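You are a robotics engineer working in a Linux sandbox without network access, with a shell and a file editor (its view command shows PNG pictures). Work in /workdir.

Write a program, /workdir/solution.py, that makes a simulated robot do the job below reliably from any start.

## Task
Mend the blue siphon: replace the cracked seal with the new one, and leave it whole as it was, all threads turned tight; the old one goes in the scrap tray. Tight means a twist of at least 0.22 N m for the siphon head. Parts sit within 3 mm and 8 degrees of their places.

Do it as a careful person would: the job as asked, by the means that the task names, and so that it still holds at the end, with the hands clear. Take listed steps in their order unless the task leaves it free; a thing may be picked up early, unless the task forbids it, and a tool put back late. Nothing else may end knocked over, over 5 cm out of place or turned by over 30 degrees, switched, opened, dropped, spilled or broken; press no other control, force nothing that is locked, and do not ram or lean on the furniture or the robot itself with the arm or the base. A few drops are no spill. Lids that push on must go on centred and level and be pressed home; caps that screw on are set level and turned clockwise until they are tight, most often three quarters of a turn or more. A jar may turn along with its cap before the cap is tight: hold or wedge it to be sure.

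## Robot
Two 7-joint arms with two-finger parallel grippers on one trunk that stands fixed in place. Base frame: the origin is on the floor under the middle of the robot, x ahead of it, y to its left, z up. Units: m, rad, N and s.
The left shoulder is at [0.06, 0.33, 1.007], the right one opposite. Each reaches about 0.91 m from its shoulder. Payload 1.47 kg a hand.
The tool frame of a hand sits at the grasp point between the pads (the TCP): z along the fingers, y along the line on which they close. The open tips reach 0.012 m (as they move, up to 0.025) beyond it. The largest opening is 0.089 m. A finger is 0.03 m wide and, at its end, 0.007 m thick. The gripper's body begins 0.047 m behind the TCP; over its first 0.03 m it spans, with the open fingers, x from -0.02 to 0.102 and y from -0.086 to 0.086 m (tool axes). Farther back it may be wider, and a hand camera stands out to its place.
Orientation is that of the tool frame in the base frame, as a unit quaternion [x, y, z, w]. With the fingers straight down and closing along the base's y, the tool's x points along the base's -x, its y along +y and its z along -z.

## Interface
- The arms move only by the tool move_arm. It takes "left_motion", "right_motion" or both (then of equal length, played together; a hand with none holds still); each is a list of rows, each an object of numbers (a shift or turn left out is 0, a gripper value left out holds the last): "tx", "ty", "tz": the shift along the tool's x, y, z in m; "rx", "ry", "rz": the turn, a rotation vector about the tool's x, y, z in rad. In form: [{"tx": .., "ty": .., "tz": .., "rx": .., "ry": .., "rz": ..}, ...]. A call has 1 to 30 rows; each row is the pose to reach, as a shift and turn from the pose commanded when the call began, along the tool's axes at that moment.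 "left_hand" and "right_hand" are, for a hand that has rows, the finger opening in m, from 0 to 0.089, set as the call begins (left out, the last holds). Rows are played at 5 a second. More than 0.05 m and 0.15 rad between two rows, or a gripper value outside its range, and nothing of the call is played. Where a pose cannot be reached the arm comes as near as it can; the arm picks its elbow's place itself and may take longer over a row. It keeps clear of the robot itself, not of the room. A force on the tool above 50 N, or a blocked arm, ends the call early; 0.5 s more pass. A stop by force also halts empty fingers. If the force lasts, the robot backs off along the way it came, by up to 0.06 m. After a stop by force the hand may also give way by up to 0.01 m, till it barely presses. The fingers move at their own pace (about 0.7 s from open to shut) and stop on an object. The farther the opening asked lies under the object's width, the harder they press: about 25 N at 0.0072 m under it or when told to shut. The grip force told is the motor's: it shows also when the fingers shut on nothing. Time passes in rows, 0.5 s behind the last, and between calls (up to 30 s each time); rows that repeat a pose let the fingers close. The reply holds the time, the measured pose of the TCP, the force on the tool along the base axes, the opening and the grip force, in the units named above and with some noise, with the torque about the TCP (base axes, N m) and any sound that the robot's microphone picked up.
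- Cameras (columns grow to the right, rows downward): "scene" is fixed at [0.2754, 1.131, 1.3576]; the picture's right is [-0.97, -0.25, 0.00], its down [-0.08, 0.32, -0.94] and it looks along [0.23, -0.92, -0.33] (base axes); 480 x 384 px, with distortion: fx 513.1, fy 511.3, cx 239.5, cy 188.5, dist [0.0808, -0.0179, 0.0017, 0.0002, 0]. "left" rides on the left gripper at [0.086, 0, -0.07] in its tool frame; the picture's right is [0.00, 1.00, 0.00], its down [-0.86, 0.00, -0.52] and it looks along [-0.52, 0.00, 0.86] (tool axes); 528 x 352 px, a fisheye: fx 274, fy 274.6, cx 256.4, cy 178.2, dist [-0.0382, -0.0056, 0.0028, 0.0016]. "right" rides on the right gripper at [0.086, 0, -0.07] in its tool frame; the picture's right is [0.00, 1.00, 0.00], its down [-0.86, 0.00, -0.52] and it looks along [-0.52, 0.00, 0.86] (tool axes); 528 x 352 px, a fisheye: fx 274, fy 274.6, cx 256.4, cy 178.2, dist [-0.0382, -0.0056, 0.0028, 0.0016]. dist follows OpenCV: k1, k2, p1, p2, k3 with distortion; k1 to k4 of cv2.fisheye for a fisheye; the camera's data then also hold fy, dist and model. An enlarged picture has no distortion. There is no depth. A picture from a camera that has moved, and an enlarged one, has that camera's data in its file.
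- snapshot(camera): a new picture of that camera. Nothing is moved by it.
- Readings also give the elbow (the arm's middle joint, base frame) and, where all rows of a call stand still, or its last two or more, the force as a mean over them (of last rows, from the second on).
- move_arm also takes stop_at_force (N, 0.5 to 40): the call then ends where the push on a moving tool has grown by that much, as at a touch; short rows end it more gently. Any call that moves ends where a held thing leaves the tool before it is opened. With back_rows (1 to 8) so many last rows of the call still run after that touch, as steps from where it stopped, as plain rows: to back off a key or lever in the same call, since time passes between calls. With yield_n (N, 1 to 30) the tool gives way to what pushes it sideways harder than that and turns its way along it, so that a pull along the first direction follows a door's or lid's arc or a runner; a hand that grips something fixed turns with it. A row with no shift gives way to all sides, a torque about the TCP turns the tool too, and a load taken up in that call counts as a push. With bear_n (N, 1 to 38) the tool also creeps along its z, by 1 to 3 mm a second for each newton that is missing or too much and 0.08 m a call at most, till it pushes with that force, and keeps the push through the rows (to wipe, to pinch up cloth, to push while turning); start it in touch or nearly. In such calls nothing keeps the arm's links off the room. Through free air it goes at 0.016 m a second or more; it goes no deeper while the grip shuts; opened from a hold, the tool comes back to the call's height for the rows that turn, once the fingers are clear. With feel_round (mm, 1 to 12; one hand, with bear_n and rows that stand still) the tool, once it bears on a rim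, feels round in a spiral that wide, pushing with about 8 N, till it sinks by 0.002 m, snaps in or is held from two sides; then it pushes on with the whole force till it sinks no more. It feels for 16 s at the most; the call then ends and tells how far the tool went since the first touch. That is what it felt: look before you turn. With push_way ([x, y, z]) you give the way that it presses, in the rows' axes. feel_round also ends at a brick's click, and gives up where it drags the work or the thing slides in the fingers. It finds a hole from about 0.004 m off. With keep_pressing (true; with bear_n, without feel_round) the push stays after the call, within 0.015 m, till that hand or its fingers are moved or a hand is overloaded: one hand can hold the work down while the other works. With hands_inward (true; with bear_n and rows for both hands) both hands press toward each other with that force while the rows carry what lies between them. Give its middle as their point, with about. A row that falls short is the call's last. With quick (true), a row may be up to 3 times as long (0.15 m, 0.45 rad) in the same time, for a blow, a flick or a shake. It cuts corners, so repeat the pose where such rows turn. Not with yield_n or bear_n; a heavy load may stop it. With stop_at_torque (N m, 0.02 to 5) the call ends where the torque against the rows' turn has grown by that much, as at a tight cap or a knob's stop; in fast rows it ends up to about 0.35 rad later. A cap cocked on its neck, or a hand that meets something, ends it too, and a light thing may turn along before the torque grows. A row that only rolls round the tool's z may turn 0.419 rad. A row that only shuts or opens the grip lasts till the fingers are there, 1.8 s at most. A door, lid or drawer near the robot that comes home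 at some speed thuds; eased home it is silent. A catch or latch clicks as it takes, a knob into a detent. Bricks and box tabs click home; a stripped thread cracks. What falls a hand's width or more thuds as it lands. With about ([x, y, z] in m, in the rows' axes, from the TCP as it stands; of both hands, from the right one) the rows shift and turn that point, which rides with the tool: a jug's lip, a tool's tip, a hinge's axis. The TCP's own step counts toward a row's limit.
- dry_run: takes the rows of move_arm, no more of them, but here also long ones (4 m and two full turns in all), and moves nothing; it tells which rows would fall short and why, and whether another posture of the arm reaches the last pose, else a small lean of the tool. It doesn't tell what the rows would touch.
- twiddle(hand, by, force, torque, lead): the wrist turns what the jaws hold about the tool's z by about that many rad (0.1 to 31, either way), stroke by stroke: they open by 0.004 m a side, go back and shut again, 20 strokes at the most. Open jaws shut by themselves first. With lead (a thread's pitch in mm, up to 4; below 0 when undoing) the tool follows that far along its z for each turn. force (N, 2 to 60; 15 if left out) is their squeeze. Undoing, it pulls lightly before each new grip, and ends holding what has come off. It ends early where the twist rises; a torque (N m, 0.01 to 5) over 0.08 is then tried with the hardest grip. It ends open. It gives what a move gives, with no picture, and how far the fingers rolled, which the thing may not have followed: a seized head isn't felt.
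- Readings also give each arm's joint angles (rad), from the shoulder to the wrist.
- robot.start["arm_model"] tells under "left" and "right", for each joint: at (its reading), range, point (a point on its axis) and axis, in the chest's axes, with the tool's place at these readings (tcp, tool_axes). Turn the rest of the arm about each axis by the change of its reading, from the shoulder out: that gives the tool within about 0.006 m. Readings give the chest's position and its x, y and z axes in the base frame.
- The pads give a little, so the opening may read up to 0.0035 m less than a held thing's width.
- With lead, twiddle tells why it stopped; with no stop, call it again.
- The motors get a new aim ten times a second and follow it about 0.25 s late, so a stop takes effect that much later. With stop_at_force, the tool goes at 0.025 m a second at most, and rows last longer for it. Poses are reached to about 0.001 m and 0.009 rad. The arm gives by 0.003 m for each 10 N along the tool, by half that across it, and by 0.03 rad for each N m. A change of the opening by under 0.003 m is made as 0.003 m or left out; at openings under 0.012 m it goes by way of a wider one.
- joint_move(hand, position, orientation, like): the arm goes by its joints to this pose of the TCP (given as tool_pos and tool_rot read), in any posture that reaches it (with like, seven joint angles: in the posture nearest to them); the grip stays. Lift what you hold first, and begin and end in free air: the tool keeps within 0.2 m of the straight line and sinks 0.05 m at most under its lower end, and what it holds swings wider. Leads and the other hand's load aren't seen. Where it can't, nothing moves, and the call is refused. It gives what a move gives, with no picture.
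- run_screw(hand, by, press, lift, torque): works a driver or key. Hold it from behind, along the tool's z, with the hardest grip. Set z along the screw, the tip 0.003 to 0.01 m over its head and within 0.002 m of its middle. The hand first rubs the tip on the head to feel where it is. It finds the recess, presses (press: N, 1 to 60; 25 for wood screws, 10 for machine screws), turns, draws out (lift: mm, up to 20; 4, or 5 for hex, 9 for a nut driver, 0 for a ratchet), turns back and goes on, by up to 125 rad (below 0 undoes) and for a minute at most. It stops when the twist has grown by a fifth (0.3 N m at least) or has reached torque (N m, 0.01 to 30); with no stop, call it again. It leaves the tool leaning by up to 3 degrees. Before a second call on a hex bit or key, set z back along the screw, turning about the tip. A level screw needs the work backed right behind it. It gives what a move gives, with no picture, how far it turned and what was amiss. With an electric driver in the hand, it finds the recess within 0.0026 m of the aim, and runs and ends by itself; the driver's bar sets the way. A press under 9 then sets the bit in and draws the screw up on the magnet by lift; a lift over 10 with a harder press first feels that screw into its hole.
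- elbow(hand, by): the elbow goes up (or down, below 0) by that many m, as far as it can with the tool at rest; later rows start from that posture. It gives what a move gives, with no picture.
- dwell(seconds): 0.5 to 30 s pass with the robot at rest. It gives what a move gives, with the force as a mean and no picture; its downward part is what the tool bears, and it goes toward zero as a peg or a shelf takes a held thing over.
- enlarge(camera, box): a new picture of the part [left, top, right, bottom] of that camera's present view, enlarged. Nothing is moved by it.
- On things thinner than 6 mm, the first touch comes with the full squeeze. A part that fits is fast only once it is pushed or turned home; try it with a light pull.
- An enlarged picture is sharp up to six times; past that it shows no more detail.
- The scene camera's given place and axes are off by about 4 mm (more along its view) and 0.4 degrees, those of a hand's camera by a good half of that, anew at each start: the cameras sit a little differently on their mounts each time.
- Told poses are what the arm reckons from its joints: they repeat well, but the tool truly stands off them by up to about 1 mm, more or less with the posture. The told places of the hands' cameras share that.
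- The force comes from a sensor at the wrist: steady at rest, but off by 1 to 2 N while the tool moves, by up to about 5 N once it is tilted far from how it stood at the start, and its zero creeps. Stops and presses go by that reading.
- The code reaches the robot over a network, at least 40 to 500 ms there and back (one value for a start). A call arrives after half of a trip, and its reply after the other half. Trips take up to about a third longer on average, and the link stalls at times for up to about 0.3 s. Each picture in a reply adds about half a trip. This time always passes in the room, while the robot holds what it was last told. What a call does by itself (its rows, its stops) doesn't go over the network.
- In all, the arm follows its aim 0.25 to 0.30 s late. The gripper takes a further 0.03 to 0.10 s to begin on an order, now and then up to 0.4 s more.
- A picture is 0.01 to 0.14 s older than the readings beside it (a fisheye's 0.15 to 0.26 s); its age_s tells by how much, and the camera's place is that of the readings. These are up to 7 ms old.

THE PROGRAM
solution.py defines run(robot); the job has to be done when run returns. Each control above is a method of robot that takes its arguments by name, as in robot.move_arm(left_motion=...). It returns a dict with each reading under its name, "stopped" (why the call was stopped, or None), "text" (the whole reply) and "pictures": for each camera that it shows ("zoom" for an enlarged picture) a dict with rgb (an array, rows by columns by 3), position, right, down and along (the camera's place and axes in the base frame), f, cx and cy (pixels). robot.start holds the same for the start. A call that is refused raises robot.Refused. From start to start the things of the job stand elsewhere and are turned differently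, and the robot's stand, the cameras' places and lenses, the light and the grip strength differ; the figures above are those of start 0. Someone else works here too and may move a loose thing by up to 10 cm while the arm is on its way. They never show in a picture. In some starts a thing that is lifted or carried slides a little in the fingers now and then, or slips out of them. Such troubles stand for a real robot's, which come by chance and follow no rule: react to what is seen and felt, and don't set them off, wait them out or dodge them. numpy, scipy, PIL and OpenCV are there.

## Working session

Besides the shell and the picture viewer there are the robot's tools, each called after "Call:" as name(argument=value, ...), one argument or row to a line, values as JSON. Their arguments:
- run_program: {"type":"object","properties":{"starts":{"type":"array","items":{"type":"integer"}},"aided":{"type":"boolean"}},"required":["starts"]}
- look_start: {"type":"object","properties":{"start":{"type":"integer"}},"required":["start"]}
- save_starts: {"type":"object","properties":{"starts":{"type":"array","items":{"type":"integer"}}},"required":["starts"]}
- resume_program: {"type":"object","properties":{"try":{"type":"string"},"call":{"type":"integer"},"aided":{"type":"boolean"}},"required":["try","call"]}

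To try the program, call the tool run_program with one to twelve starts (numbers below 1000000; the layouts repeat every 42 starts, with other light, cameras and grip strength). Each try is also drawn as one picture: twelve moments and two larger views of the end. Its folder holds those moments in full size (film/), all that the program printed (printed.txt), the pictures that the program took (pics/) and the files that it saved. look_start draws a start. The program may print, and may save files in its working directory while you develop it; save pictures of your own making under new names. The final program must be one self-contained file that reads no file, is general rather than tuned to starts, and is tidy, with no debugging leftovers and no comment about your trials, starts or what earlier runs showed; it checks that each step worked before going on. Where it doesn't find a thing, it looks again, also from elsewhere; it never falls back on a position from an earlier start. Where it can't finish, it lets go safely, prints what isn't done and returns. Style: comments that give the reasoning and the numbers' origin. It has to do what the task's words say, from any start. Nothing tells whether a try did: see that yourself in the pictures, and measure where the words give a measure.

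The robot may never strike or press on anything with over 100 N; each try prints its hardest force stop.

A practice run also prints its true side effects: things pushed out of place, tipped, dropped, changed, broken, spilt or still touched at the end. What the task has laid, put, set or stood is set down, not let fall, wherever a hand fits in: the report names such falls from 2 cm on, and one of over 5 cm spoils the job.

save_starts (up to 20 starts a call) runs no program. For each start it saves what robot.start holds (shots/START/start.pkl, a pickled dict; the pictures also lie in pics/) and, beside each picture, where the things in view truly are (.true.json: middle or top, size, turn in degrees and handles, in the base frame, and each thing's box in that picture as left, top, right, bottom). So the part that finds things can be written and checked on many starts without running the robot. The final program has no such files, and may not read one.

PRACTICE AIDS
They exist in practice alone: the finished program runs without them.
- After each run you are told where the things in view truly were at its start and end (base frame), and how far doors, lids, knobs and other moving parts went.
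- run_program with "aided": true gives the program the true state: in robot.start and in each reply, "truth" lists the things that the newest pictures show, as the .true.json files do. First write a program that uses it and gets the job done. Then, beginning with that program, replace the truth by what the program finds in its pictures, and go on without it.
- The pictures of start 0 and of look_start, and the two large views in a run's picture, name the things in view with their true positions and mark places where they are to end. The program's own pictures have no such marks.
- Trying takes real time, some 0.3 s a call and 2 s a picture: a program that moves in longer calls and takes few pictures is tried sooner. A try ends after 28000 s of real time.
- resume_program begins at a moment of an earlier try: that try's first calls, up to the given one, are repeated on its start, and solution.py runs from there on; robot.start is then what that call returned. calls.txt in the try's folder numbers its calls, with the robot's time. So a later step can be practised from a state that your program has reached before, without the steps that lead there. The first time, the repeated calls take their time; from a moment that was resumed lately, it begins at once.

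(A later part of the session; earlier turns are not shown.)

```bash
cd /workdir && cat src/p1_base.py src/p2_view.py
```

```text
"""Mend the blue siphon: swap its cracked seal for the new one.

The head is unscrewed and set aside, the brass valve that stands in the seal is set aside, the cracked seal
goes into the scrap tray, and the siphon is put together again as its instruction board shows: seal (stem
down), valve, head. One hand holds the flask's neck while the other turns the head.

Lengths are in m, angles in rad, places in the base frame unless a comment says otherwise.
"""
from collections import namedtuple
from contextlib import suppress
from dataclasses import dataclass, replace
from itertools import product

import cv2
import numpy as np
from scipy.spatial.transform import Rotation

DEG = np.pi / 180
UP = np.array([0.0, 0.0, 1.0])


class Unfinished(Exception):
    """The job can't be taken any further; the message says why."""


class Dropped(Exception):
    """A part has slipped out of the fingers."""


def wrap(angle):
    return (angle + np.pi) % (2 * np.pi) - np.pi


def heading(angle):
    return np.array([np.cos(angle), np.sin(angle)])


def bearing(vector):
    return np.arctan2(vector[1], vector[0])


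def yaw_of(axes):
    """The turn about the vertical of a frame whose y axis is about level."""
    return np.arctan2(-axes[0, 1], axes[1, 1])


def at(xy, z):
    """Points with these ground coordinates at height z."""
    xy = np.asarray(xy, float)[..., :2]
    xy, z = np.broadcast_arrays(xy, np.asarray(z, float)[..., None])
    return np.concatenate([xy, z[..., :1]], axis=-1)


def apart(a, b):
    return float(np.hypot(a[0] - b[0], a[1] - b[1]))


# ---------------------------------------------------------------------------------------------------------
# The things. Their sizes are measured on enlarged pictures of them; their places are always looked up.
# ---------------------------------------------------------------------------------------------------------
TABLE = 0.74                      # height of the table top
LINER = TABLE + 0.004             # and of the floors of the dish and the tray
FLASK_RADIUS = 0.042
NECK_GRIP = TABLE + 0.145         # the neck is bare from 0.126 to 0.163 up, and a finger is 0.03 wide
NECK_WIDTH = 0.042
PITCH = 0.003                     # of the head's thread
THREAD = 1074 * DEG               # from where the thread starts to where the head is tight
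STIFFNESS = 0.0135 / DEG          # N m: how the twist rises as the head comes to bear on the seal
TIGHT = 0.31                      # N m: the 0.22 asked, the thread's own drag of 0.04, and 0.05 for the sensor
LOOSE = PITCH * THREAD / (2 * np.pi)        # so it stands this much higher on the thread's start
# Twelve times in a turn, the seal snags in the neck: there a jog can make it spring up and throw the valve
# off. One such turn is where it lies square to the flask, so it is set in midway between two of them.
SNAG = 30 * DEG


def turned(*profile):
    """The corners of a round piece, from pairs of radius and height in mm."""
    circle = heading(np.arange(0, 360, 7.5) * DEG).T
    return np.concatenate([at(radius * circle, height) for radius, height in profile]) / 1000


def bar(width, *profile):
    """The corners of a flat piece, from its side view in mm."""
    return np.array([(x, side * width / 2, z) for x, z in profile for side in (-1, 1)]) / 1000


def pipe(radius, *ends):
    """The corners of a straight pipe with round ends, from the side view of its middle line in mm."""
    ball = turned(*(radius * heading(np.arange(-60, 61, 30) * DEG).T))[::3]
    return np.concatenate([ball + np.array([x, 0, z]) / 1000 for x, z in ends])


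@dataclass(eq=False)
class Thing:
    """Heights count from the thing's foot, except seat. The head's x axis points along its spout."""
    name: str
    shape: dict             # convex pieces, listed under the tone that sets them off from their surroundings
    radius: float
    top: float              # height of the edge by which it is located
    face: dict = None       # what shows clearly of it from above, where that isn't its whole shape
    yaws: tuple = (0,)      # the turns (degrees) at which it looks different
    rests: tuple = ()       # how it can rest besides upright: a lean, and a roll about its own axis (degrees)
    seat: float = 0.0       # height of its foot when it is home in the flask
    catch: float = 0.0      # it stops more than this short of its seat when it lands on the edge there
    band: float = 0.0       # the height at which it is gripped
    width: float = 0.0      # what the opening reads on it, lightly gripped
    gape: float = 0.0       # the opening on the way down

    def corners(self):
        return np.concatenate([piece for pieces in self.shape.values() for piece in pieces] + [np.zeros((1, 3))])

    # What it means when the thing stops so far short of its seat. It may have slid down in the fingers by 0.005.
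    def is_home(self, short):
        return -0.005 < short <= self.catch

    def is_on_edge(self, short):
        return self.catch < short < self.catch + 0.007


LEVER = [bar(13.6, (1.7, 70.4), (-51.3, 63.9), (-51, 59.5), (3.5, 65.3)),
         bar(13.6, (-51.3, 63.9), (-56.8, 53.9), (-55.5, 51.6), (-51, 59.5))]
DOME = turned((24.3, 20), (24.3, 49), (23.4, 54), (22.3, 58), (19.5, 61), (10, 65))
COLLAR = turned((23.5, 1.2), (25.8, 3.5), (25.8, 20.5))
SPOUT = [pipe(5.2, (20, 52.2), (44.3, 52.2)), pipe(5.2, (46, 51.2), (53, 36.4))]
# The rests with leans up to 30 degrees are askew on the flask; the others are the flat sides of a part's hull.
HEAD = Thing("head", {"red": LEVER, "grey": [DOME, COLLAR, *SPOUT]}, face={"red": LEVER, "grey": [DOME]},
             radius=0.026, top=0.052, yaws=range(0, 360, 10),
             rests=(*product((15, 30), (0, 180)), (60, 180), *product((93,), (-108, -73, 73, 108)),
                    *product((142,), (-100, -57, 57, 100)), (162, 0), (173, 180)),
             seat=TABLE + 0.163, catch=0.005, band=0.0235, width=0.0488, gape=0.076)
VALVE = Thing("valve", {"yellow": [turned((5.2, 0), (5.9, 2), (5.9, 6)), turned((10.2, 6), (10.2, 17.9), (4, 19.6)),
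                                   turned((4, 19), (4, 25))]}, face={"yellow": [turned((10.35, 17), (10.35, 17.8))]},
              radius=0.0105, top=0.018, rests=((20, 0), (53, 0), (90, 0), (133, 0)),
              seat=TABLE + 0.183, catch=0.0035, band=0.012, width=0.0208, gape=0.044)
NEW_SEAL = Thing("new seal", {"red": [turned((10.5, 0), (10.5, 7)), turned((16.8, 7), (16.8, 17.5))]},
                 radius=0.017, top=0.018, rests=((20, 0), (47, 0), (90, 0), (160, 0)),
                 seat=TABLE + 0.171, catch=0.005, band=0.012, width=0.0315, gape=0.052)
OLD_SEAL = replace(NEW_SEAL, name="cracked seal", shape={"dark": NEW_SEAL.shape["red"]})
# The neck is located by the black hole in the floor of its bore, which is sharper than its chamfered rim.
NECK = Thing("flask", {"bright": [turned((19.55, 14.5), (19.55, 15))]}, radius=0.02, top=0.0058,
             face={"dark": [turned((3.9, 5.7), (3.9, 5.8))]}, seat=HEAD.seat)
TRAY = Thing("scrap tray", {"yellow": [bar(100, (-50, 27), (-50, 28), (50, 28), (50, 27))]},
             radius=0.071, top=0.028, yaws=range(0, 90, 5))
MENDED = [NECK, NEW_SEAL, VALVE, HEAD]          # from the bottom up


class Lie(namedtuple("Lie", "foot axes")):
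    """How a thing lies: the place of its foot, and its axes."""

    def place(self, points):
        return self.foot + np.asarray(points) @ self.axes.T

    def shifted(self, by):
        return Lie(self.foot + by, self.axes)

    @property
    def upright(self):
        return self.axes[2, 2] > np.cos(8 * DEG)


def resting(thing, xy, floor, yaw=0.0, lean=0.0, roll=0.0):
    """The lie that leans toward yaw, with the gripped band over xy and the lowest corner on the floor."""
    axes = Rotation.from_euler("zyz", [roll, lean, yaw]).as_matrix()
    return Lie(at(xy[:2] - thing.band * axes[:2, 2], floor - (thing.corners() @ axes[2]).min()), axes)


def all_round(thing, xy, floor, lean, roll):
    """The lies in one of the thing's rests, in all directions."""
    return [resting(thing, xy, floor, yaw * DEG, lean * DEG, roll * DEG) for yaw in range(0, 360, 12)]


def fallen(lie):
    """Whether the head leans by more than it can while it sits askew on the flask."""
    return lie.axes[2, 2] < np.cos(45 * DEG)


def middle(thing, lie):
    return lie.place(thing.band * UP)


def floor_of(thing, lie):
    return lie.place(thing.corners())[:, 2].min()


# ---------------------------------------------------------------------------------------------------------
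# Pictures
# ---------------------------------------------------------------------------------------------------------
# Hue range (degrees) and saturation range of each paint. Sun and shade change a paint's brightness tenfold
# but these only a little, so brightness is left out.
PAINTS = {
    "red": (-20, 21, 0.60, 1.0),
    "yellow": (33, 57, 0.60, 1.0),
    "flask": (198, 234, 0.66, 1.0),
    "table": (183, 226, 0.20, 0.66),
}


def paint_mask(rgb, paint):
    hue, saturation, value = cv2.split(cv2.cvtColor(rgb.astype(np.float32) / 255, cv2.COLOR_RGB2HSV))
    low, high, pale, deep = PAINTS[paint]
    # Below 4 % of full brightness the grain decides the hue.
    return ((hue - low) % 360 <= high - low) & (saturation >= pale) & (saturation <= deep) & (value > 0.04)


class View:
    """A picture with its camera. shift corrects the camera's told place."""

    def __init__(self, picture, shift=(0.0, 0.0, 0.0)):
        self.picture = picture
        self.rgb = np.asarray(picture["rgb"])
        self.position = np.array(picture["position"], float) + shift
        u, _, vt = np.linalg.svd(np.array([picture["right"], picture["down"], picture["along"]], float).T)
        self.axes = u @ vt

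    def project(self, points):
        """Pixels of points; those behind the camera come out far outside the picture."""
        x, y, z = np.moveaxis((np.asarray(points, float) - self.position) @ self.axes, -1, 0)
        model, k = self.picture.get("model"), self.picture.get("dist")
        if model == "fisheye":
            r = np.hypot(x, y) + 1e-12
            t = np.arctan2(r, z)
            scale = t * (1 + k[0] * t**2 + k[1] * t**4 + k[2] * t**6 + k[3] * t**8) / r
            u, v, valid = x * scale, y * scale, t < 1.0          # the lens goes black beyond 1 rad
        else:
            valid = z > 0.5 * np.hypot(x, y)
            u, v = x / np.where(valid, z, 1), y / np.where(valid, z, 1)
            if model == "radial":
                r2 = u * u + v * v
                gain = 1 + k[0] * r2 + k[1] * r2**2 + k[4] * r2**3
                u, v = (u * gain + 2 * k[2] * u * v + k[3] * (r2 + 2 * u * u),
                        v * gain + k[2] * (r2 + 2 * v * v) + 2 * k[3] * u * v)
        f = self.picture["f"]
        pixels = np.stack([f * u + self.picture["cx"], self.picture.get("fy", f) * v + self.picture["cy"]], -1)
        return np.where(valid[..., None], pixels, -1e3)

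    def sees(self, points):
        pixels = self.project(points)
        return ((pixels >= 0) & (pixels <= np.array(self.rgb.shape[1::-1]) - 1)).all(-1)

    def sample(self, points, image=None):
        """Values of the picture, or of an image made from it, at a 2-d array of points; 0 where unseen."""
        image = self.rgb if image is None else image
        pixels = self.project(points).astype(np.float32)
        return cv2.remap(image.astype(np.float32), pixels[..., 0], pixels[..., 1], cv2.INTER_LINEAR)

    def share(self, paint, points):
        return self.sample(points, paint_mask(self.rgb, paint))


def square(centre, half, cell):
    """Ground coordinates of a square of cells: x grows along the first index, y along the second."""
    steps = np.arange(-half, half + cell / 2, cell)
    return np.stack(np.meshgrid(centre[0] + steps, centre[1] + steps, indexing="ij"), -1)


def ring_mean(image, inner, outer, cell):
    """For each cell, the image's mean between two distances from it."""
    distance = np.linalg.norm(square((0, 0), np.ceil(outer / cell) * cell, cell), axis=-1)
    kernel = ((distance >= inner) & (distance <= outer)).astype(np.float32)
    return cv2.filter2D(image.astype(np.float32), -1, kernel / kernel.sum(), borderType=cv2.BORDER_CONSTANT)


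def peak(score, cells):
    index = np.unravel_index(np.argmax(score), score.shape)
    return cells[index], float(score[index])


# ---------------------------------------------------------------------------------------------------------
# Finding things from afar. Each view is laid onto level planes; a thing lies where the views agree.
# ---------------------------------------------------------------------------------------------------------
CELL = 0.004
FIELD = square((0.58, 0.0), 0.42, CELL)         # all of the table that the arms can reach


def spot_flask(views):
    """The flask's axis: deep blue fills its body in every view, and ends at its sides."""
    score = np.zeros(FIELD.shape[:2])
    for view in views:
        blue = paint_mask(view.rgb, "flask")
        away = FIELD - view.position[:2]
        across = away[..., ::-1] * [-1, 1] / (np.linalg.norm(away, axis=-1, keepdims=True) + 1e-9)
        weights = {-0.055: -0.5, -0.03: 1, 0.0: 1, 0.03: 1, 0.055: -0.5}
        heights = (0.03, 0.05, 0.07, 0.09)
        seen = sum(weight * view.sample(at(FIELD + offset * across, TABLE + z), blue)
                   for offset, weight in weights.items() for z in heights) / (3 * len(heights))
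        # The root favours a place that all views support over one that a single view fills.
        score += np.sqrt(np.clip(seen, 0, 1))
    place, best = peak(cv2.GaussianBlur(score, (0, 0), 1.5), FIELD)
    return place if best > 1.15 else None


def bare_table(views, flask):
    """Cells that show the table's paint in a view that isn't looking at them through the flask."""
    votes = np.zeros(FIELD.shape[:2])
    for view in views:
        hidden = np.zeros(votes.shape, bool)
        for z in np.arange(0.0, 0.14, 0.02):
            crossing = FIELD + (view.position[:2] - FIELD) * z / (view.position[2] - TABLE)
            hidden |= np.linalg.norm(crossing - flask, axis=-1) < FLASK_RADIUS + 0.008
        votes += (view.share("table", at(FIELD, TABLE)) > 0.5) & ~hidden
    bare = cv2.morphologyEx((votes > 0).astype(np.uint8), cv2.MORPH_OPEN, np.ones((3, 3), np.uint8))
    labels = cv2.connectedComponents(bare, connectivity=4)[1]
    around = labels[(np.linalg.norm(FIELD - flask, axis=-1) < 0.15) & (bare > 0)]
    return labels == np.bincount(around).argmax() if around.size else bare > 0


def inland(bare):
    """For each cell, how far it lies inside the table's edge."""
    table = cv2.fillConvexPoly(np.zeros(bare.shape, np.uint8), cv2.convexHull(cv2.findNonZero(np.uint8(bare))), 1)
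    return cv2.distanceTransform(table, cv2.DIST_L2, 5) * CELL


def spot_board(bare):
    """The x of the instruction board's foot: behind it, only narrow strips of the table show."""
    widths = bare.sum(axis=1)
    rows = np.flatnonzero(widths > 0.4 * widths.max())
    return FIELD[rows[-1], 0, 0] - 0.02          # the board may stand askew by that much


def spot_tray(views, bare):
    """The middle of the yellow tray, which is 0.1 wide and 0.028 high."""
    yellow = [view.share("yellow", at(FIELD, TABLE + 0.014)) for view in views]
    agreed = np.minimum(sum(yellow), 2) / 2
    score = ring_mean(agreed, 0, 0.05, CELL) - ring_mean(agreed, 0.07, 0.085, CELL)
    place, best = peak(score * (ring_mean(bare, 0.07, 0.1, CELL) > 0.2), FIELD)
    return place if best > 0.4 else None


def spot_new_seal(views, bare):
    """A red ring at table level, seen twice. The board's red drawings have no table around them."""
    scores = []
    for view in views:
        red = view.share("red", at(FIELD, TABLE + 0.016))
        scores.append(np.clip(ring_mean(red, 0, 0.017, CELL) - 2 * ring_mean(red, 0.028, 0.04, CELL), 0, 1))
    second = np.sort(scores, axis=0)[-2]
    place, best = peak(second * (ring_mean(bare, 0.05, 0.1, CELL) > 0.2), FIELD)
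    return place if best > 0.3 else None


def dish_yaw(views, dish):
    """The turn of the square dish, to about a degree: four times the slope's bearing is the same on all sides."""
    ground = square(dish, 0.07, 0.001)
    distance = np.linalg.norm(ground - dish, axis=-1)
    rim = (distance > 0.034) & (distance < 0.058)
    total = 0
    for view in views:
        dx, dy = np.gradient(cv2.GaussianBlur(view.share("table", at(ground, TABLE + 0.008)), (0, 0), 2))
        total += np.sum(((dx**2 + dy**2) * np.exp(4j * np.arctan2(dy, dx)))[rim])
    return np.angle(total) / 4
```

```bash
cd /workdir && cat src/p3_fine.py src/p4_arm.py
```

```text
# ---------------------------------------------------------------------------------------------------------
# Measuring things from close by: a model's outline is laid onto the edges in the picture.
# ---------------------------------------------------------------------------------------------------------
# A tone is the least of some weighted sums of log red, log green, log blue and 1. Logarithms make it the same
# in sun and shade; the weights make the step from the surroundings to the thing about 1 or more.
TONES = {"red": [(2, -2, 0, 0)], "yellow": [(0, 2, -2, 0), (-3, 3, 0, 2.4)], "grey": [(3, 0, -3, 0)],
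         "dark": [(0, 0, -2, 0), (-2, 0, 0, 1), (3, 0, -3, 2.25)], "bright": [(2, 0, 0, 0)]}
# Steel on the blue table makes such a step too. So an edge counts only where the tone inside it reaches this
# much: half of what the part's own paint has at its palest.
PALEST = {"red": 0.5, "yellow": 0.6, "dark": 1.0, "grey": -np.inf, "bright": -np.inf}

# The ways a fit may move its model: each row is a shift and a turn, in the base frame.
SLIDE, RISE, SPIN = np.eye(6)[:2], np.eye(6)[2:3], np.eye(6)[5:]


class Patch:
    """The tones that a view shows around a point, laid on the level plane through that point."""

    def __init__(self, view, tones, centre, half, cell):
        self.eye, self.level, self.cell = view.position, centre[2], cell
        grid = square(centre, half, cell).transpose(1, 0, 2)
        self.corner = grid[0, 0]
        blur = max(0.5 * cell * view.picture["f"] / np.linalg.norm(centre - self.eye), 0.8)
        # 4 % of full brightness is added so that the grain in dark places doesn't count.
        logs = cv2.GaussianBlur(np.log(view.rgb.astype(np.float32) / 255 + 0.04), (0, 0), blur)
        logs = np.where(view.sees(at(grid, self.level))[..., None], view.sample(at(grid, self.level), logs), np.nan)
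        self.images = {tone: np.min([logs @ np.float32(form[:3]) + form[3] for form in TONES[tone]], axis=0)
                       for tone in tones}

    def flat(self, points):
        rays = points - self.eye
        return (self.eye[:2] + rays[..., :2] / rays[..., 2:] * (self.level - self.eye[2]) - self.corner) / self.cell

    def outline(self, pieces, lie, spacing):
        """Points on the pieces' common outline, their outward directions in the patch, and their weights.

        Lower edges weigh less: seen at a glancing angle, the wall above them mirrors what lies around it.
        """
        solids = [lie.place(piece) for piece in pieces]
        flats = [self.flat(solid).astype(np.float32) for solid in solids]
        hulls = [cv2.convexHull(flat, returnPoints=False)[:, 0] for flat in flats]
        found = []
        for solid, flat, hull in zip(solids, flats, hulls):
            ring = np.r_[hull, hull[0]]
            sides = np.diff(flat[ring], axis=0)
            marks = np.r_[0, np.cumsum(np.linalg.norm(sides, axis=1))]
            along = np.arange(spacing / 2 / self.cell, marks[-1], spacing / self.cell)
            side = sides[np.searchsorted(marks, along) - 1]
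            normals = side[:, ::-1] * [1, -1] / np.linalg.norm(side, axis=1, keepdims=True)
            points = np.stack([np.interp(along, marks, values) for values in solid[ring].T], axis=1)
            weights = np.where(points[:, 2] > solid[:, 2].mean() - 0.005, 1.0, 0.25)
            free = [all(cv2.pointPolygonTest(f[h], tuple(pixel), False) < 0 for f, h in zip(flats, hulls))
                    for pixel in self.flat(points) + normals * 0.0005 / self.cell]
            found.append((points[free], normals[free], weights[free]))
        return map(np.concatenate, zip(*found))


def extent(shape, lie):
    """The middle of a shape as it lies, and its radius about that."""
    points = lie.place(np.concatenate([piece for pieces in shape.values() for piece in pieces]))
    centre = (points.min(axis=0) + points.max(axis=0)) / 2
    return centre, np.linalg.norm(points - centre, axis=1).max()


def match(view, shape, lies, reach, count=1):
    """Shift each lie over level ground, by up to reach, to where most of its outline is on edges.

    Returns pairs of that share and the lie, the best first; for each lie, count such places.
    """
    cell, band = 0.001, 2           # the tone is compared 2 mm inside and outside the outline
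    centre, size = extent(shape, lies[0])
    patch = Patch(view, shape, centre, reach + 3 * size + 0.04, cell)
    n = round(reach / cell)
    shifts = square((0, 0), n * cell, cell).transpose(1, 0, 2)
    results = []
    for lie in lies:
        score, total = np.zeros(shifts.shape[:2], np.float32), 0.0
        for tone, pieces in shape.items():
            points, normals, weights = patch.outline(pieces, lie, 0.002)
            pairs = patch.flat(points)[:, None] + np.array([[-band], [band]]) * normals[:, None]
            for pair, weight in zip(np.rint(pairs).astype(int), weights):
                inner, outer = (patch.images[tone][v - n:v + n + 1, u - n:u + n + 1] for u, v in pair)
                score += weight * np.fmin(np.fmax(inner - outer, 0), 1) * (inner > PALEST[tone])
            total += weights.sum()
        score = cv2.GaussianBlur(score / total, (0, 0), 1.0)
        # What lies above the patch's plane is nearer to the camera, so it moves by less.
        scale = (patch.eye[2] - points[:, 2].mean()) / (patch.eye[2] - patch.level)
        for _ in range(count):
            shift, best = peak(score, shifts)
            results.append((best, lie.shifted(at(shift * scale, 0.0))))
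            score[np.linalg.norm(shifts - shift, axis=-1) < 2 * size] = 0
    return sorted(results, key=lambda result: -result[0])


def settle(view, shape, lie, *freedoms):
    """Draw the outline onto the nearest edges.

    Returns the share of the outline that ends within 0.4 mm of an edge, and the lie.
    """
    cell, freedoms = 0.0002, np.concatenate(freedoms)
    centre, size = extent(shape, lie)
    patch = Patch(view, shape, centre, 1.3 * size + 0.012, cell)
    for reach in (0.003, 0.002, 0.001, 0.001):
        pivot = extent(shape, lie)[0]
        offsets = np.arange(-round(reach / cell) - 1, round(reach / cell) + 2)
        found = []
        for tone, pieces in shape.items():
            points, normals, weights = patch.outline(pieces, lie, 0.0006)
            pixels = patch.flat(points)
            probes = (pixels[:, None] + offsets[:, None] * normals[:, None]).astype(np.float32)
            profile = cv2.remap(patch.images[tone], probes[..., 0], probes[..., 1], cv2.INTER_LINEAR,
                                borderMode=cv2.BORDER_REPLICATE)
            fall = np.fmax(profile[:, :-2] - profile[:, 2:], 0) * (profile > PALEST[tone]).any(axis=1)[:, None]
            fall *= np.abs(np.arange(fall.shape[1]) - fall.argmax(axis=1)[:, None]) <= 2
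            steps = fall.sum(axis=1) / 2
            misses = cell * (fall @ offsets[1:-1]) / (2 * steps + 1e-9)
            speeds = freedoms[:, None, :3] + np.cross(freedoms[:, None, 3:], points - pivot)
            slopes = ((patch.flat(points + 1e-5 * speeds) - pixels) * normals).sum(axis=-1).T * cell / 1e-5
            found.append((slopes, misses, np.minimum(steps, 1), weights))
        slopes, misses, steps, weights = map(np.concatenate, zip(*found))
        amounts = np.zeros(len(freedoms))
        for spread in np.geomspace(reach, 0.0002, 8):        # edges of other things count less and less
            trust = np.sqrt(weights * steps / (1 + ((misses - slopes @ amounts) / spread)**2))
            amounts = np.linalg.lstsq(slopes * trust[:, None], misses * trust, rcond=1e-4)[0]
        shift, turn = np.split(amounts @ freedoms, 2)
        if np.linalg.norm(shift) > 0.015 or np.linalg.norm(turn) > 0.6:      # there is no such thing here
            return 0.0, lie
        turn = Rotation.from_rotvec(turn).as_matrix()
        lie = Lie(pivot + turn @ (lie.foot - pivot) + shift, turn @ lie.axes)
    return np.average((np.abs(misses - slopes @ amounts) < 0.0004) & (steps > 0.25), weights=weights), lie


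def right_end_up(view, lie, stem, step):
    """The lie of a seal or the valve, turned over if the picture shows its other end.

    The outline is the same from both. But where the stem, of this radius, points to the camera, the shading
    changes by more than this step nearly all round its edge.
    """
    sight = view.position - lie.foot
    facing = sight @ lie.axes[:, 2] / np.linalg.norm(sight)
    if abs(facing) < 0.7:           # from the side, the stem stands out of the outline
        return lie
    over = Lie(lie.place(0.0243 * UP), lie.axes * [-1, 1, -1])         # with its wide part in the same place
    face_on, stem_on = (lie, over) if facing > 0 else (over, lie)
    radii = stem + np.arange(-0.0015, 0.0016, 0.00025)
    shade = view.sample(stem_on.place(at(radii[:, None, None] * heading(np.arange(0, 360, 5) * DEG).T, 0.0)),
                        cv2.GaussianBlur(np.log(view.rgb.mean(axis=-1) / 255 + 0.04), (0, 0), 1.0))
    steps = np.abs(shade[4:] - shade[:-4]).max(axis=0)
    return stem_on if np.percentile(steps, 25) > step else face_on


def recognise(view, thing, guess, reach):
    """How the thing lies, if it is within reach of the guess, else None. Its height comes from its size."""
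    xy, floor, face = middle(thing, guess), floor_of(thing, guess), thing.face or thing.shape
    freedoms = [SLIDE] + [SPIN] * (len(thing.yaws) > 1)
    # No picture tells the turn of a round part, so it keeps that of the guess.
    lies = [resting(thing, xy, floor, yaw_of(guess.axes) + yaw * DEG) for yaw in thing.yaws]
    score, rough = match(view, face, lies, reach)[0]
    share, lie = settle(view, face, rough, *freedoms)
    if thing.rests:         # with its height free, an outline may also swell onto the edge of what lies under it
        free_share, free = settle(view, face, rough, *freedoms, RISE)
        if free_share > share - 0.05 and abs(free.foot[2] - floor) < 0.015:
            share, lie = free_share, free
    fits = [(share if score > 0.4 else 0.0, lie)]
    # Nine tenths of a round part's outline lie on edges, but only seven tenths of the head's, which is partly
    # grey on grey. With a quarter less, the thing may have tipped.
    if fits[0][0] < (0.55 if thing is HEAD else 0.68):
        for rest in thing.rests:
            for score, lie in match(view, thing.shape, all_round(thing, xy, floor, *rest), reach)[:4]:
                if score > 0.4:
                    # A round part looks the same however it is turned about its own axis.
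                    turns = np.c_[np.zeros((3, 3)), lie.axes.T][:3 if thing is HEAD else 2]
                    share, tipped = settle(view, thing.shape, lie, SLIDE, turns)
                    if thing is HEAD and fallen(tipped):        # from the side, its model is a millimetre off
                        share = match(view, thing.shape, [tipped], 0.002)[0][0] - 0.1
                    if not tipped.upright:
                        fits.append((share - 0.1, tipped))      # it has more ways to fit by chance
    share, lie = max(fits, key=lambda fit: fit[0])
    if share < (0.35 if thing in (HEAD, TRAY) else 0.5):
        return None
    inside = (lie.place(thing.corners()) + middle(thing, lie)) / 2
    if thing is OLD_SEAL and view.share("red", inside[None]).mean() > 0.15:
        return None             # on a light ground, the new seal passes for dark too
    if thing is NEW_SEAL:
        lie = right_end_up(view, lie, 0.0105, 0.055)        # its two ends give up to 0.03 and from 0.09
    if thing is VALVE and lie.upright:
        lie = right_end_up(view, lie, 0.006, 0.2)           # up to 0.06 and about 0.5
    if thing is not HEAD and not lie.upright:       # a round part: let its x axis lie the way it leans
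        axis = lie.axes[:, 2]
        lie = resting(thing, middle(thing, lie), floor, bearing(axis), np.arccos(np.clip(axis[2], -1, 1)))
    return lie


def levelled(view, thing, lie, floor):
    """The lie, moved along the line of sight until it rests on a floor of this height."""
    ray = lie.place(thing.top * UP) - view.position
    return lie.shifted(ray * (floor - floor_of(thing, lie)) / ray[2])


# ---------------------------------------------------------------------------------------------------------
# The arms
# ---------------------------------------------------------------------------------------------------------
# A pose of the TCP. At tilt 0 the fingers point down and the hand's camera looks along the bearing yaw;
# tilt leans the hand about the line on which the fingers close, so that a round part stays upright in them.
# At tilt -90 degrees the fingers are level and point along yaw, with the camera underneath.
# yaw is not wrapped, because the last joint has only one turn: it says which way round the wrist is wound.
Pose = namedtuple("Pose", "pos yaw tilt")

CAMERA = np.array([0.086, 0.0, -0.07])      # in the tool frame
ARM_SPAN = 0.648                            # shoulder to wrist at full stretch, by robot.start["arm_model"]
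WRIST_BACK, WRIST_SIDE = 0.247, 0.076       # the wrist lies so far behind the TCP and beside the tool's axis
ROW_TURN = 0.14                             # the rows' limit is 0.15 rad
FELL_SHORT = "the arm fell short"


def tool_axes(yaw, tilt=0.0):
    c, s = np.cos(yaw), np.sin(yaw)
    return np.array([[-c, -s, 0], [-s, c, 0], [0, 0, -1.0]]) @ Rotation.from_rotvec([0, tilt, 0]).as_matrix()


def raised(pose, by):
    return pose._replace(pos=pose.pos + by * UP)


def between(a, b, share):
    return Pose(*(x + (y - x) * share for x, y in zip(a, b)))


def tip_length(opening):
    """How far the finger tips reach beyond the TCP: they swing on links of 0.055, so 0.012 to 0.025."""
    return np.sqrt(0.055**2 - (opening / 2 - 0.009)**2) - 0.030


class Arm:
    """One arm, driven by poses in the base frame.

    Rows count from the pose last commanded, which no reply tells. So that pose is reckoned here (aim_pos,
    aim_axes), and drawn toward the measured one after each free move: the next move then makes up for
    what friction and rounding have left over.
    """

    def __init__(self, robot, side):
        self.robot, self.side = robot, side
        self.sign = 1 if side == "left" else -1
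        self.shoulder = np.array([0.06, 0.33 * self.sign, 1.007])
        self.read(robot.start)
        self.aim_pos, self.aim_axes = self.pos, self.axes
        self.opening = self.width
        self.pose = Pose(self.pos, self.wound(self.pos, self.measured_yaw(0.0)), 0.0)
        self.load = None            # the part in the fingers
        self.grip = None            # and how it lies in the tool frame
        self.camera_error = None    # tool frame; known once the camera has seen a thing from two sides

    def read(self, reply):
        self.pos = np.array(reply[self.side + "_tool_pos"], float)
        self.axes = Rotation.from_quat(reply[self.side + "_tool_rot"]).as_matrix()
        self.joints = np.array(reply[self.side + "_joint angles"], float)
        self.twist = reply[self.side + "_ft_torque"][2]               # against a clockwise turn
        self.width = reply[self.side + "_grip_width"]
        self.gripping = reply[self.side + "_gripper_force"] > 2       # empty fingers read under 0.5 N

    def measured_yaw(self, near):
        return near + wrap(yaw_of(self.axes) - near)

    def hold(self, part, lie):
        """Note a part as gripped. The pads have drawn it to the middle between them."""
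        grip = Lie(self.axes.T @ (lie.foot - self.pos), self.axes.T @ lie.axes)
        self.load, self.grip = part, grip.shifted([0, -middle(part, grip)[1], 0])

    def carried(self):
        return Lie(self.pos + self.axes @ self.grip.foot, self.axes @ self.grip.axes)

    def balls(self):
        """Balls that cover the hand and its load."""
        return np.vstack([hand_balls(self.opening)] + ([part_balls(self.load, self.grip)] if self.load else []))

    # What the arm can do ---------------------------------------------------------------------------------

    def yaw_range(self, pos, margin=20 * DEG):
        """The last joint stops where the camera comes round between the hand and the shoulder."""
        middle = bearing(pos - self.shoulder) + self.sign * np.pi
        return middle - np.pi + margin, middle + np.pi - margin

    def wound(self, pos, yaw):
        """The same yaw, as the wrist has to be wound for it."""
        middle = np.mean(self.yaw_range(pos))
        return middle + wrap(yaw - middle)

    def slack(self, pose):
        """How much farther the arm could stretch."""
        along = tool_axes(pose.yaw, pose.tilt)[:, 2]
        way = pose.pos - WRIST_BACK * along - self.shoulder
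        lengthwise = way @ along
        return ARM_SPAN - np.hypot(lengthwise, np.linalg.norm(way - lengthwise * along) - WRIST_SIDE)

    def within_reach(self, pose):
        """The pose, drawn in toward the shoulder as far as the arm needs."""
        inward = at(heading(bearing(self.shoulder - pose.pos)), 0.0)
        for _ in range(3):
            pose = pose._replace(pos=pose.pos + inward * max(0.0, 0.006 - self.slack(pose)))
        return pose

    # Moving ----------------------------------------------------------------------------------------------

    def play(self, poses, opening=None, **options):
        """One call of move_arm through these poses. Returns why it stopped early, or None."""
        rows = [np.r_[self.aim_axes.T @ (pose.pos - self.aim_pos),
                      Rotation.from_matrix(self.aim_axes.T @ tool_axes(pose.yaw, pose.tilt)).as_rotvec()]
                for pose in poses]
        options[self.side + "_motion"] = [dict(zip(("tx", "ty", "tz", "rx", "ry", "rz"), map(float, row)))
                                          for row in rows]
        if opening is not None:
            options[self.side + "_hand"] = self.opening = float(opening)
        reply = self.robot.move_arm(**options)
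        self.read(reply)
        first, last = self.pose, poses[-1]
        stopped = reply["stopped"]
        if stopped or np.linalg.norm(self.pos - last.pos) > 0.008:
            yaw = self.measured_yaw((first.yaw + last.yaw) / 2)
            tilt = np.arctan2(self.axes[2, 0], -self.axes[2, 2])
            self.pose, self.aim_pos, self.aim_axes = Pose(self.pos, yaw, tilt), self.pos, self.axes
            stopped = stopped or FELL_SHORT
        else:
            self.pose, self.aim_pos, self.aim_axes = last, last.pos, tool_axes(last.yaw, last.tilt)
        if self.load and ("left the tool" in (stopped or "") or not self.gripping):
            raise Dropped(f"the {self.load.name} has slipped out of the fingers")
        return stopped

    def go(self, goal, step=0.035, free=True, opening=None, **options):
        """Go straight to a pose. free: nothing pushes on the tool, so its reading shows the aim's error."""
        start = self.pose
        turn = np.hypot(goal.yaw - start.yaw, goal.tilt - start.tilt)
        count = int(np.ceil(max(np.linalg.norm(goal.pos - start.pos) / step, turn / ROW_TURN, 1e-9)))
        poses = [self.within_reach(between(start, goal, i / count)) for i in range(1, count)] + [goal]
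        # 20 rows turn by less than half a turn, beyond which a rotation vector is ambiguous.
        size = int(np.ceil(count / np.ceil(count / (20 if turn > 2.8 else 30))))
        for first in range(0, count, size):
            stopped = self.play(poses[first:first + size], opening if first == 0 else None, **options)
            if stopped:
                return stopped
        if free:
            self.aim_pos = self.aim_pos + 0.6 * (self.pos - self.aim_pos)
            error = Rotation.from_matrix(self.axes @ self.aim_axes.T).as_rotvec()
            self.aim_axes = Rotation.from_rotvec(0.4 * error).as_matrix() @ self.aim_axes
        return None

    @property
    def twisted(self):
        """Joints 1 and 3 drift in opposite ways when the elbow passes over the shoulder. They end at 3.05,
        and in that posture reaching out by 0.15 m takes joint 1 another 0.7 rad on."""
        return abs(self.joints[0]) > 2.3 or abs(self.joints[2]) > 2.9

    def untwist(self):
        """Swing into the plain posture, with shoulder, elbow and wrist in one upright plane. Needs free air."""
        pose = self.pose
        like = [-self.sign * bearing(pose.pos - self.shoulder), 0.4, 0.0, 1.6, 0.0, 1.3,
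                self.sign * (pose.yaw - np.mean(self.yaw_range(pose.pos)))]
        turn = Rotation.from_matrix(tool_axes(pose.yaw, pose.tilt))
        self.read(self.robot.joint_move(hand=self.side, position=pose.pos.tolist(),
                                        orientation=turn.as_quat().tolist(), like=np.array(like).tolist()))
        self.aim_pos, self.aim_axes = self.pos, self.axes

    def fingers(self, opening):
        """Set the opening with the arm at rest; the fingers need up to 1.1 s, four rows and the pause after."""
        self.opening = float(opening)
        order = {self.side + "_motion": [dict(tx=0.0)] * 4, self.side + "_hand": self.opening}
        for _ in range(2):          # a jolt may stop the call, and the fingers with it
            reply = self.robot.move_arm(**order)
            self.read(reply)
            if not reply["stopped"]:
                break
            self.aim_pos, self.aim_axes = self.pos, self.axes

    def press(self, push, turn=0.0, **options):
        """Bear down with this force, then turn under it. The tool stays wherever that leaves it."""
        shares = (0, 0, 0) + (0, 0, 1 / 3, 2 / 3, 1) * bool(turn)
        options[self.side + "_motion"] = [dict(rz=-turn * share) for share in shares]
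        self.read(self.robot.move_arm(bear_n=push, **options))
        self.pose = self.pose._replace(pos=self.pos, yaw=self.measured_yaw(self.pose.yaw))
        self.aim_pos, self.aim_axes = self.pos, self.axes

    # Looking ---------------------------------------------------------------------------------------------

    def camera_shift(self):
        return np.zeros(3) if self.camera_error is None else self.axes @ self.camera_error

    def steady(self):
        """A picture is up to 0.26 s older than its readings, and the arm creeps on for about a second."""
        self.read(self.robot.dwell(seconds=0.8))

    def snapshot(self):
        self.steady()
        return View(self.robot.snapshot(camera=self.side)["pictures"][self.side], self.camera_shift())

    def close_up(self, point, radius):
        """An enlarged picture of a ball about this point."""
        lens = dict(self.robot.start["pictures"][self.side])
        # The camera looks 31 degrees inward from the fingers' direction.
        mount = np.array([[0, -0.856, -0.517], [1, 0, 0], [0, -0.517, 0.856]])
        lens["position"] = self.pos + self.axes @ CAMERA
        lens["right"], lens["down"], lens["along"] = (self.axes @ mount).T
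        view = View(lens)
        if not view.sees(point):
            return self.snapshot()
        half = max(lens["f"] * radius / np.linalg.norm(point - view.position), 40)
        size = np.array(view.rgb.shape[1::-1])
        box = np.r_[np.maximum(view.project(point) - half, 0), np.minimum(view.project(point) + half, size)]
        self.steady()
        reply = self.robot.enlarge(camera=self.side, box=[float(edge) for edge in box])
        return View(reply["pictures"]["zoom"], self.camera_shift())


# ---------------------------------------------------------------------------------------------------------
# Room for the hand
# ---------------------------------------------------------------------------------------------------------
Column = namedtuple("Column", "xy radius bottom top")

# Balls (x, y, z, radius in the tool frame) that cover the camera with its strut, the body and the wrist.
BODY_BALLS = [(*CAMERA, 0.026), (0.06, 0, -0.105, 0.02), (-0.045, 0, -0.13, 0.028), (0, 0, -0.2, 0.05),
              (0, 0, -0.25, 0.05)] + [(0, y, z, 0.042) for y in (-0.018, 0.018) for z in (-0.1, -0.15)]


def hand_balls(opening, tips=True):
    """Balls that cover the hand; without tips, only what lies behind the fingers."""
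    balls = BODY_BALLS + [(0, side * (opening / 2 + 0.022), -0.06, 0.022) for side in (-1, 1)]
    if tips:
        for side in (-1, 1):
            balls.append((0, side * (opening / 2 + 0.012), -0.015, 0.017))
            balls += [(x, side * (opening / 2 + 0.005), tip_length(opening) - 0.008, 0.008) for x in (-0.008, 0.008)]
    return np.array(balls, float)


def part_balls(part, lie):
    """Balls that cover a part. The head's lever and spout stand out by 0.06, on opposite sides."""
    balls = np.array([(0, 0, part.radius, part.radius)])
    if part is HEAD:
        balls = np.array([(0, 0, 0.026, 0.031), (0, 0, 0.045, 0.026)]
                         + [(x, 0, z, 0.018) for x in (-0.045, 0.045) for z in (0.037, 0.062)])
    return np.c_[lie.place(balls[:, :3]), balls[:, 3]]


def clearance(poses, balls, columns, board):
    """For each pose, the least gap between the balls and the columns or the instruction board."""
    centres = np.array([pose.pos + balls[:, :3] @ tool_axes(pose.yaw, pose.tilt).T for pose in poses])
    # The board's foot runs across the table at x = board; it leans back by more than 25 degrees.
    gaps = (board - centres[..., 0]) * np.cos(25 * DEG) + (centres[..., 2] - TABLE) * np.sin(25 * DEG)
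    for column in columns:
        beside = np.linalg.norm(centres[..., :2] - column.xy, axis=-1) - column.radius
        over = np.maximum(centres[..., 2] - column.top, column.bottom - centres[..., 2])
        outside = np.hypot(np.maximum(beside, 0), np.maximum(over, 0))
        gaps = np.minimum(gaps, outside + np.minimum(np.maximum(beside, over), 0))
    return (gaps - balls[:, 3]).min(axis=1)
```

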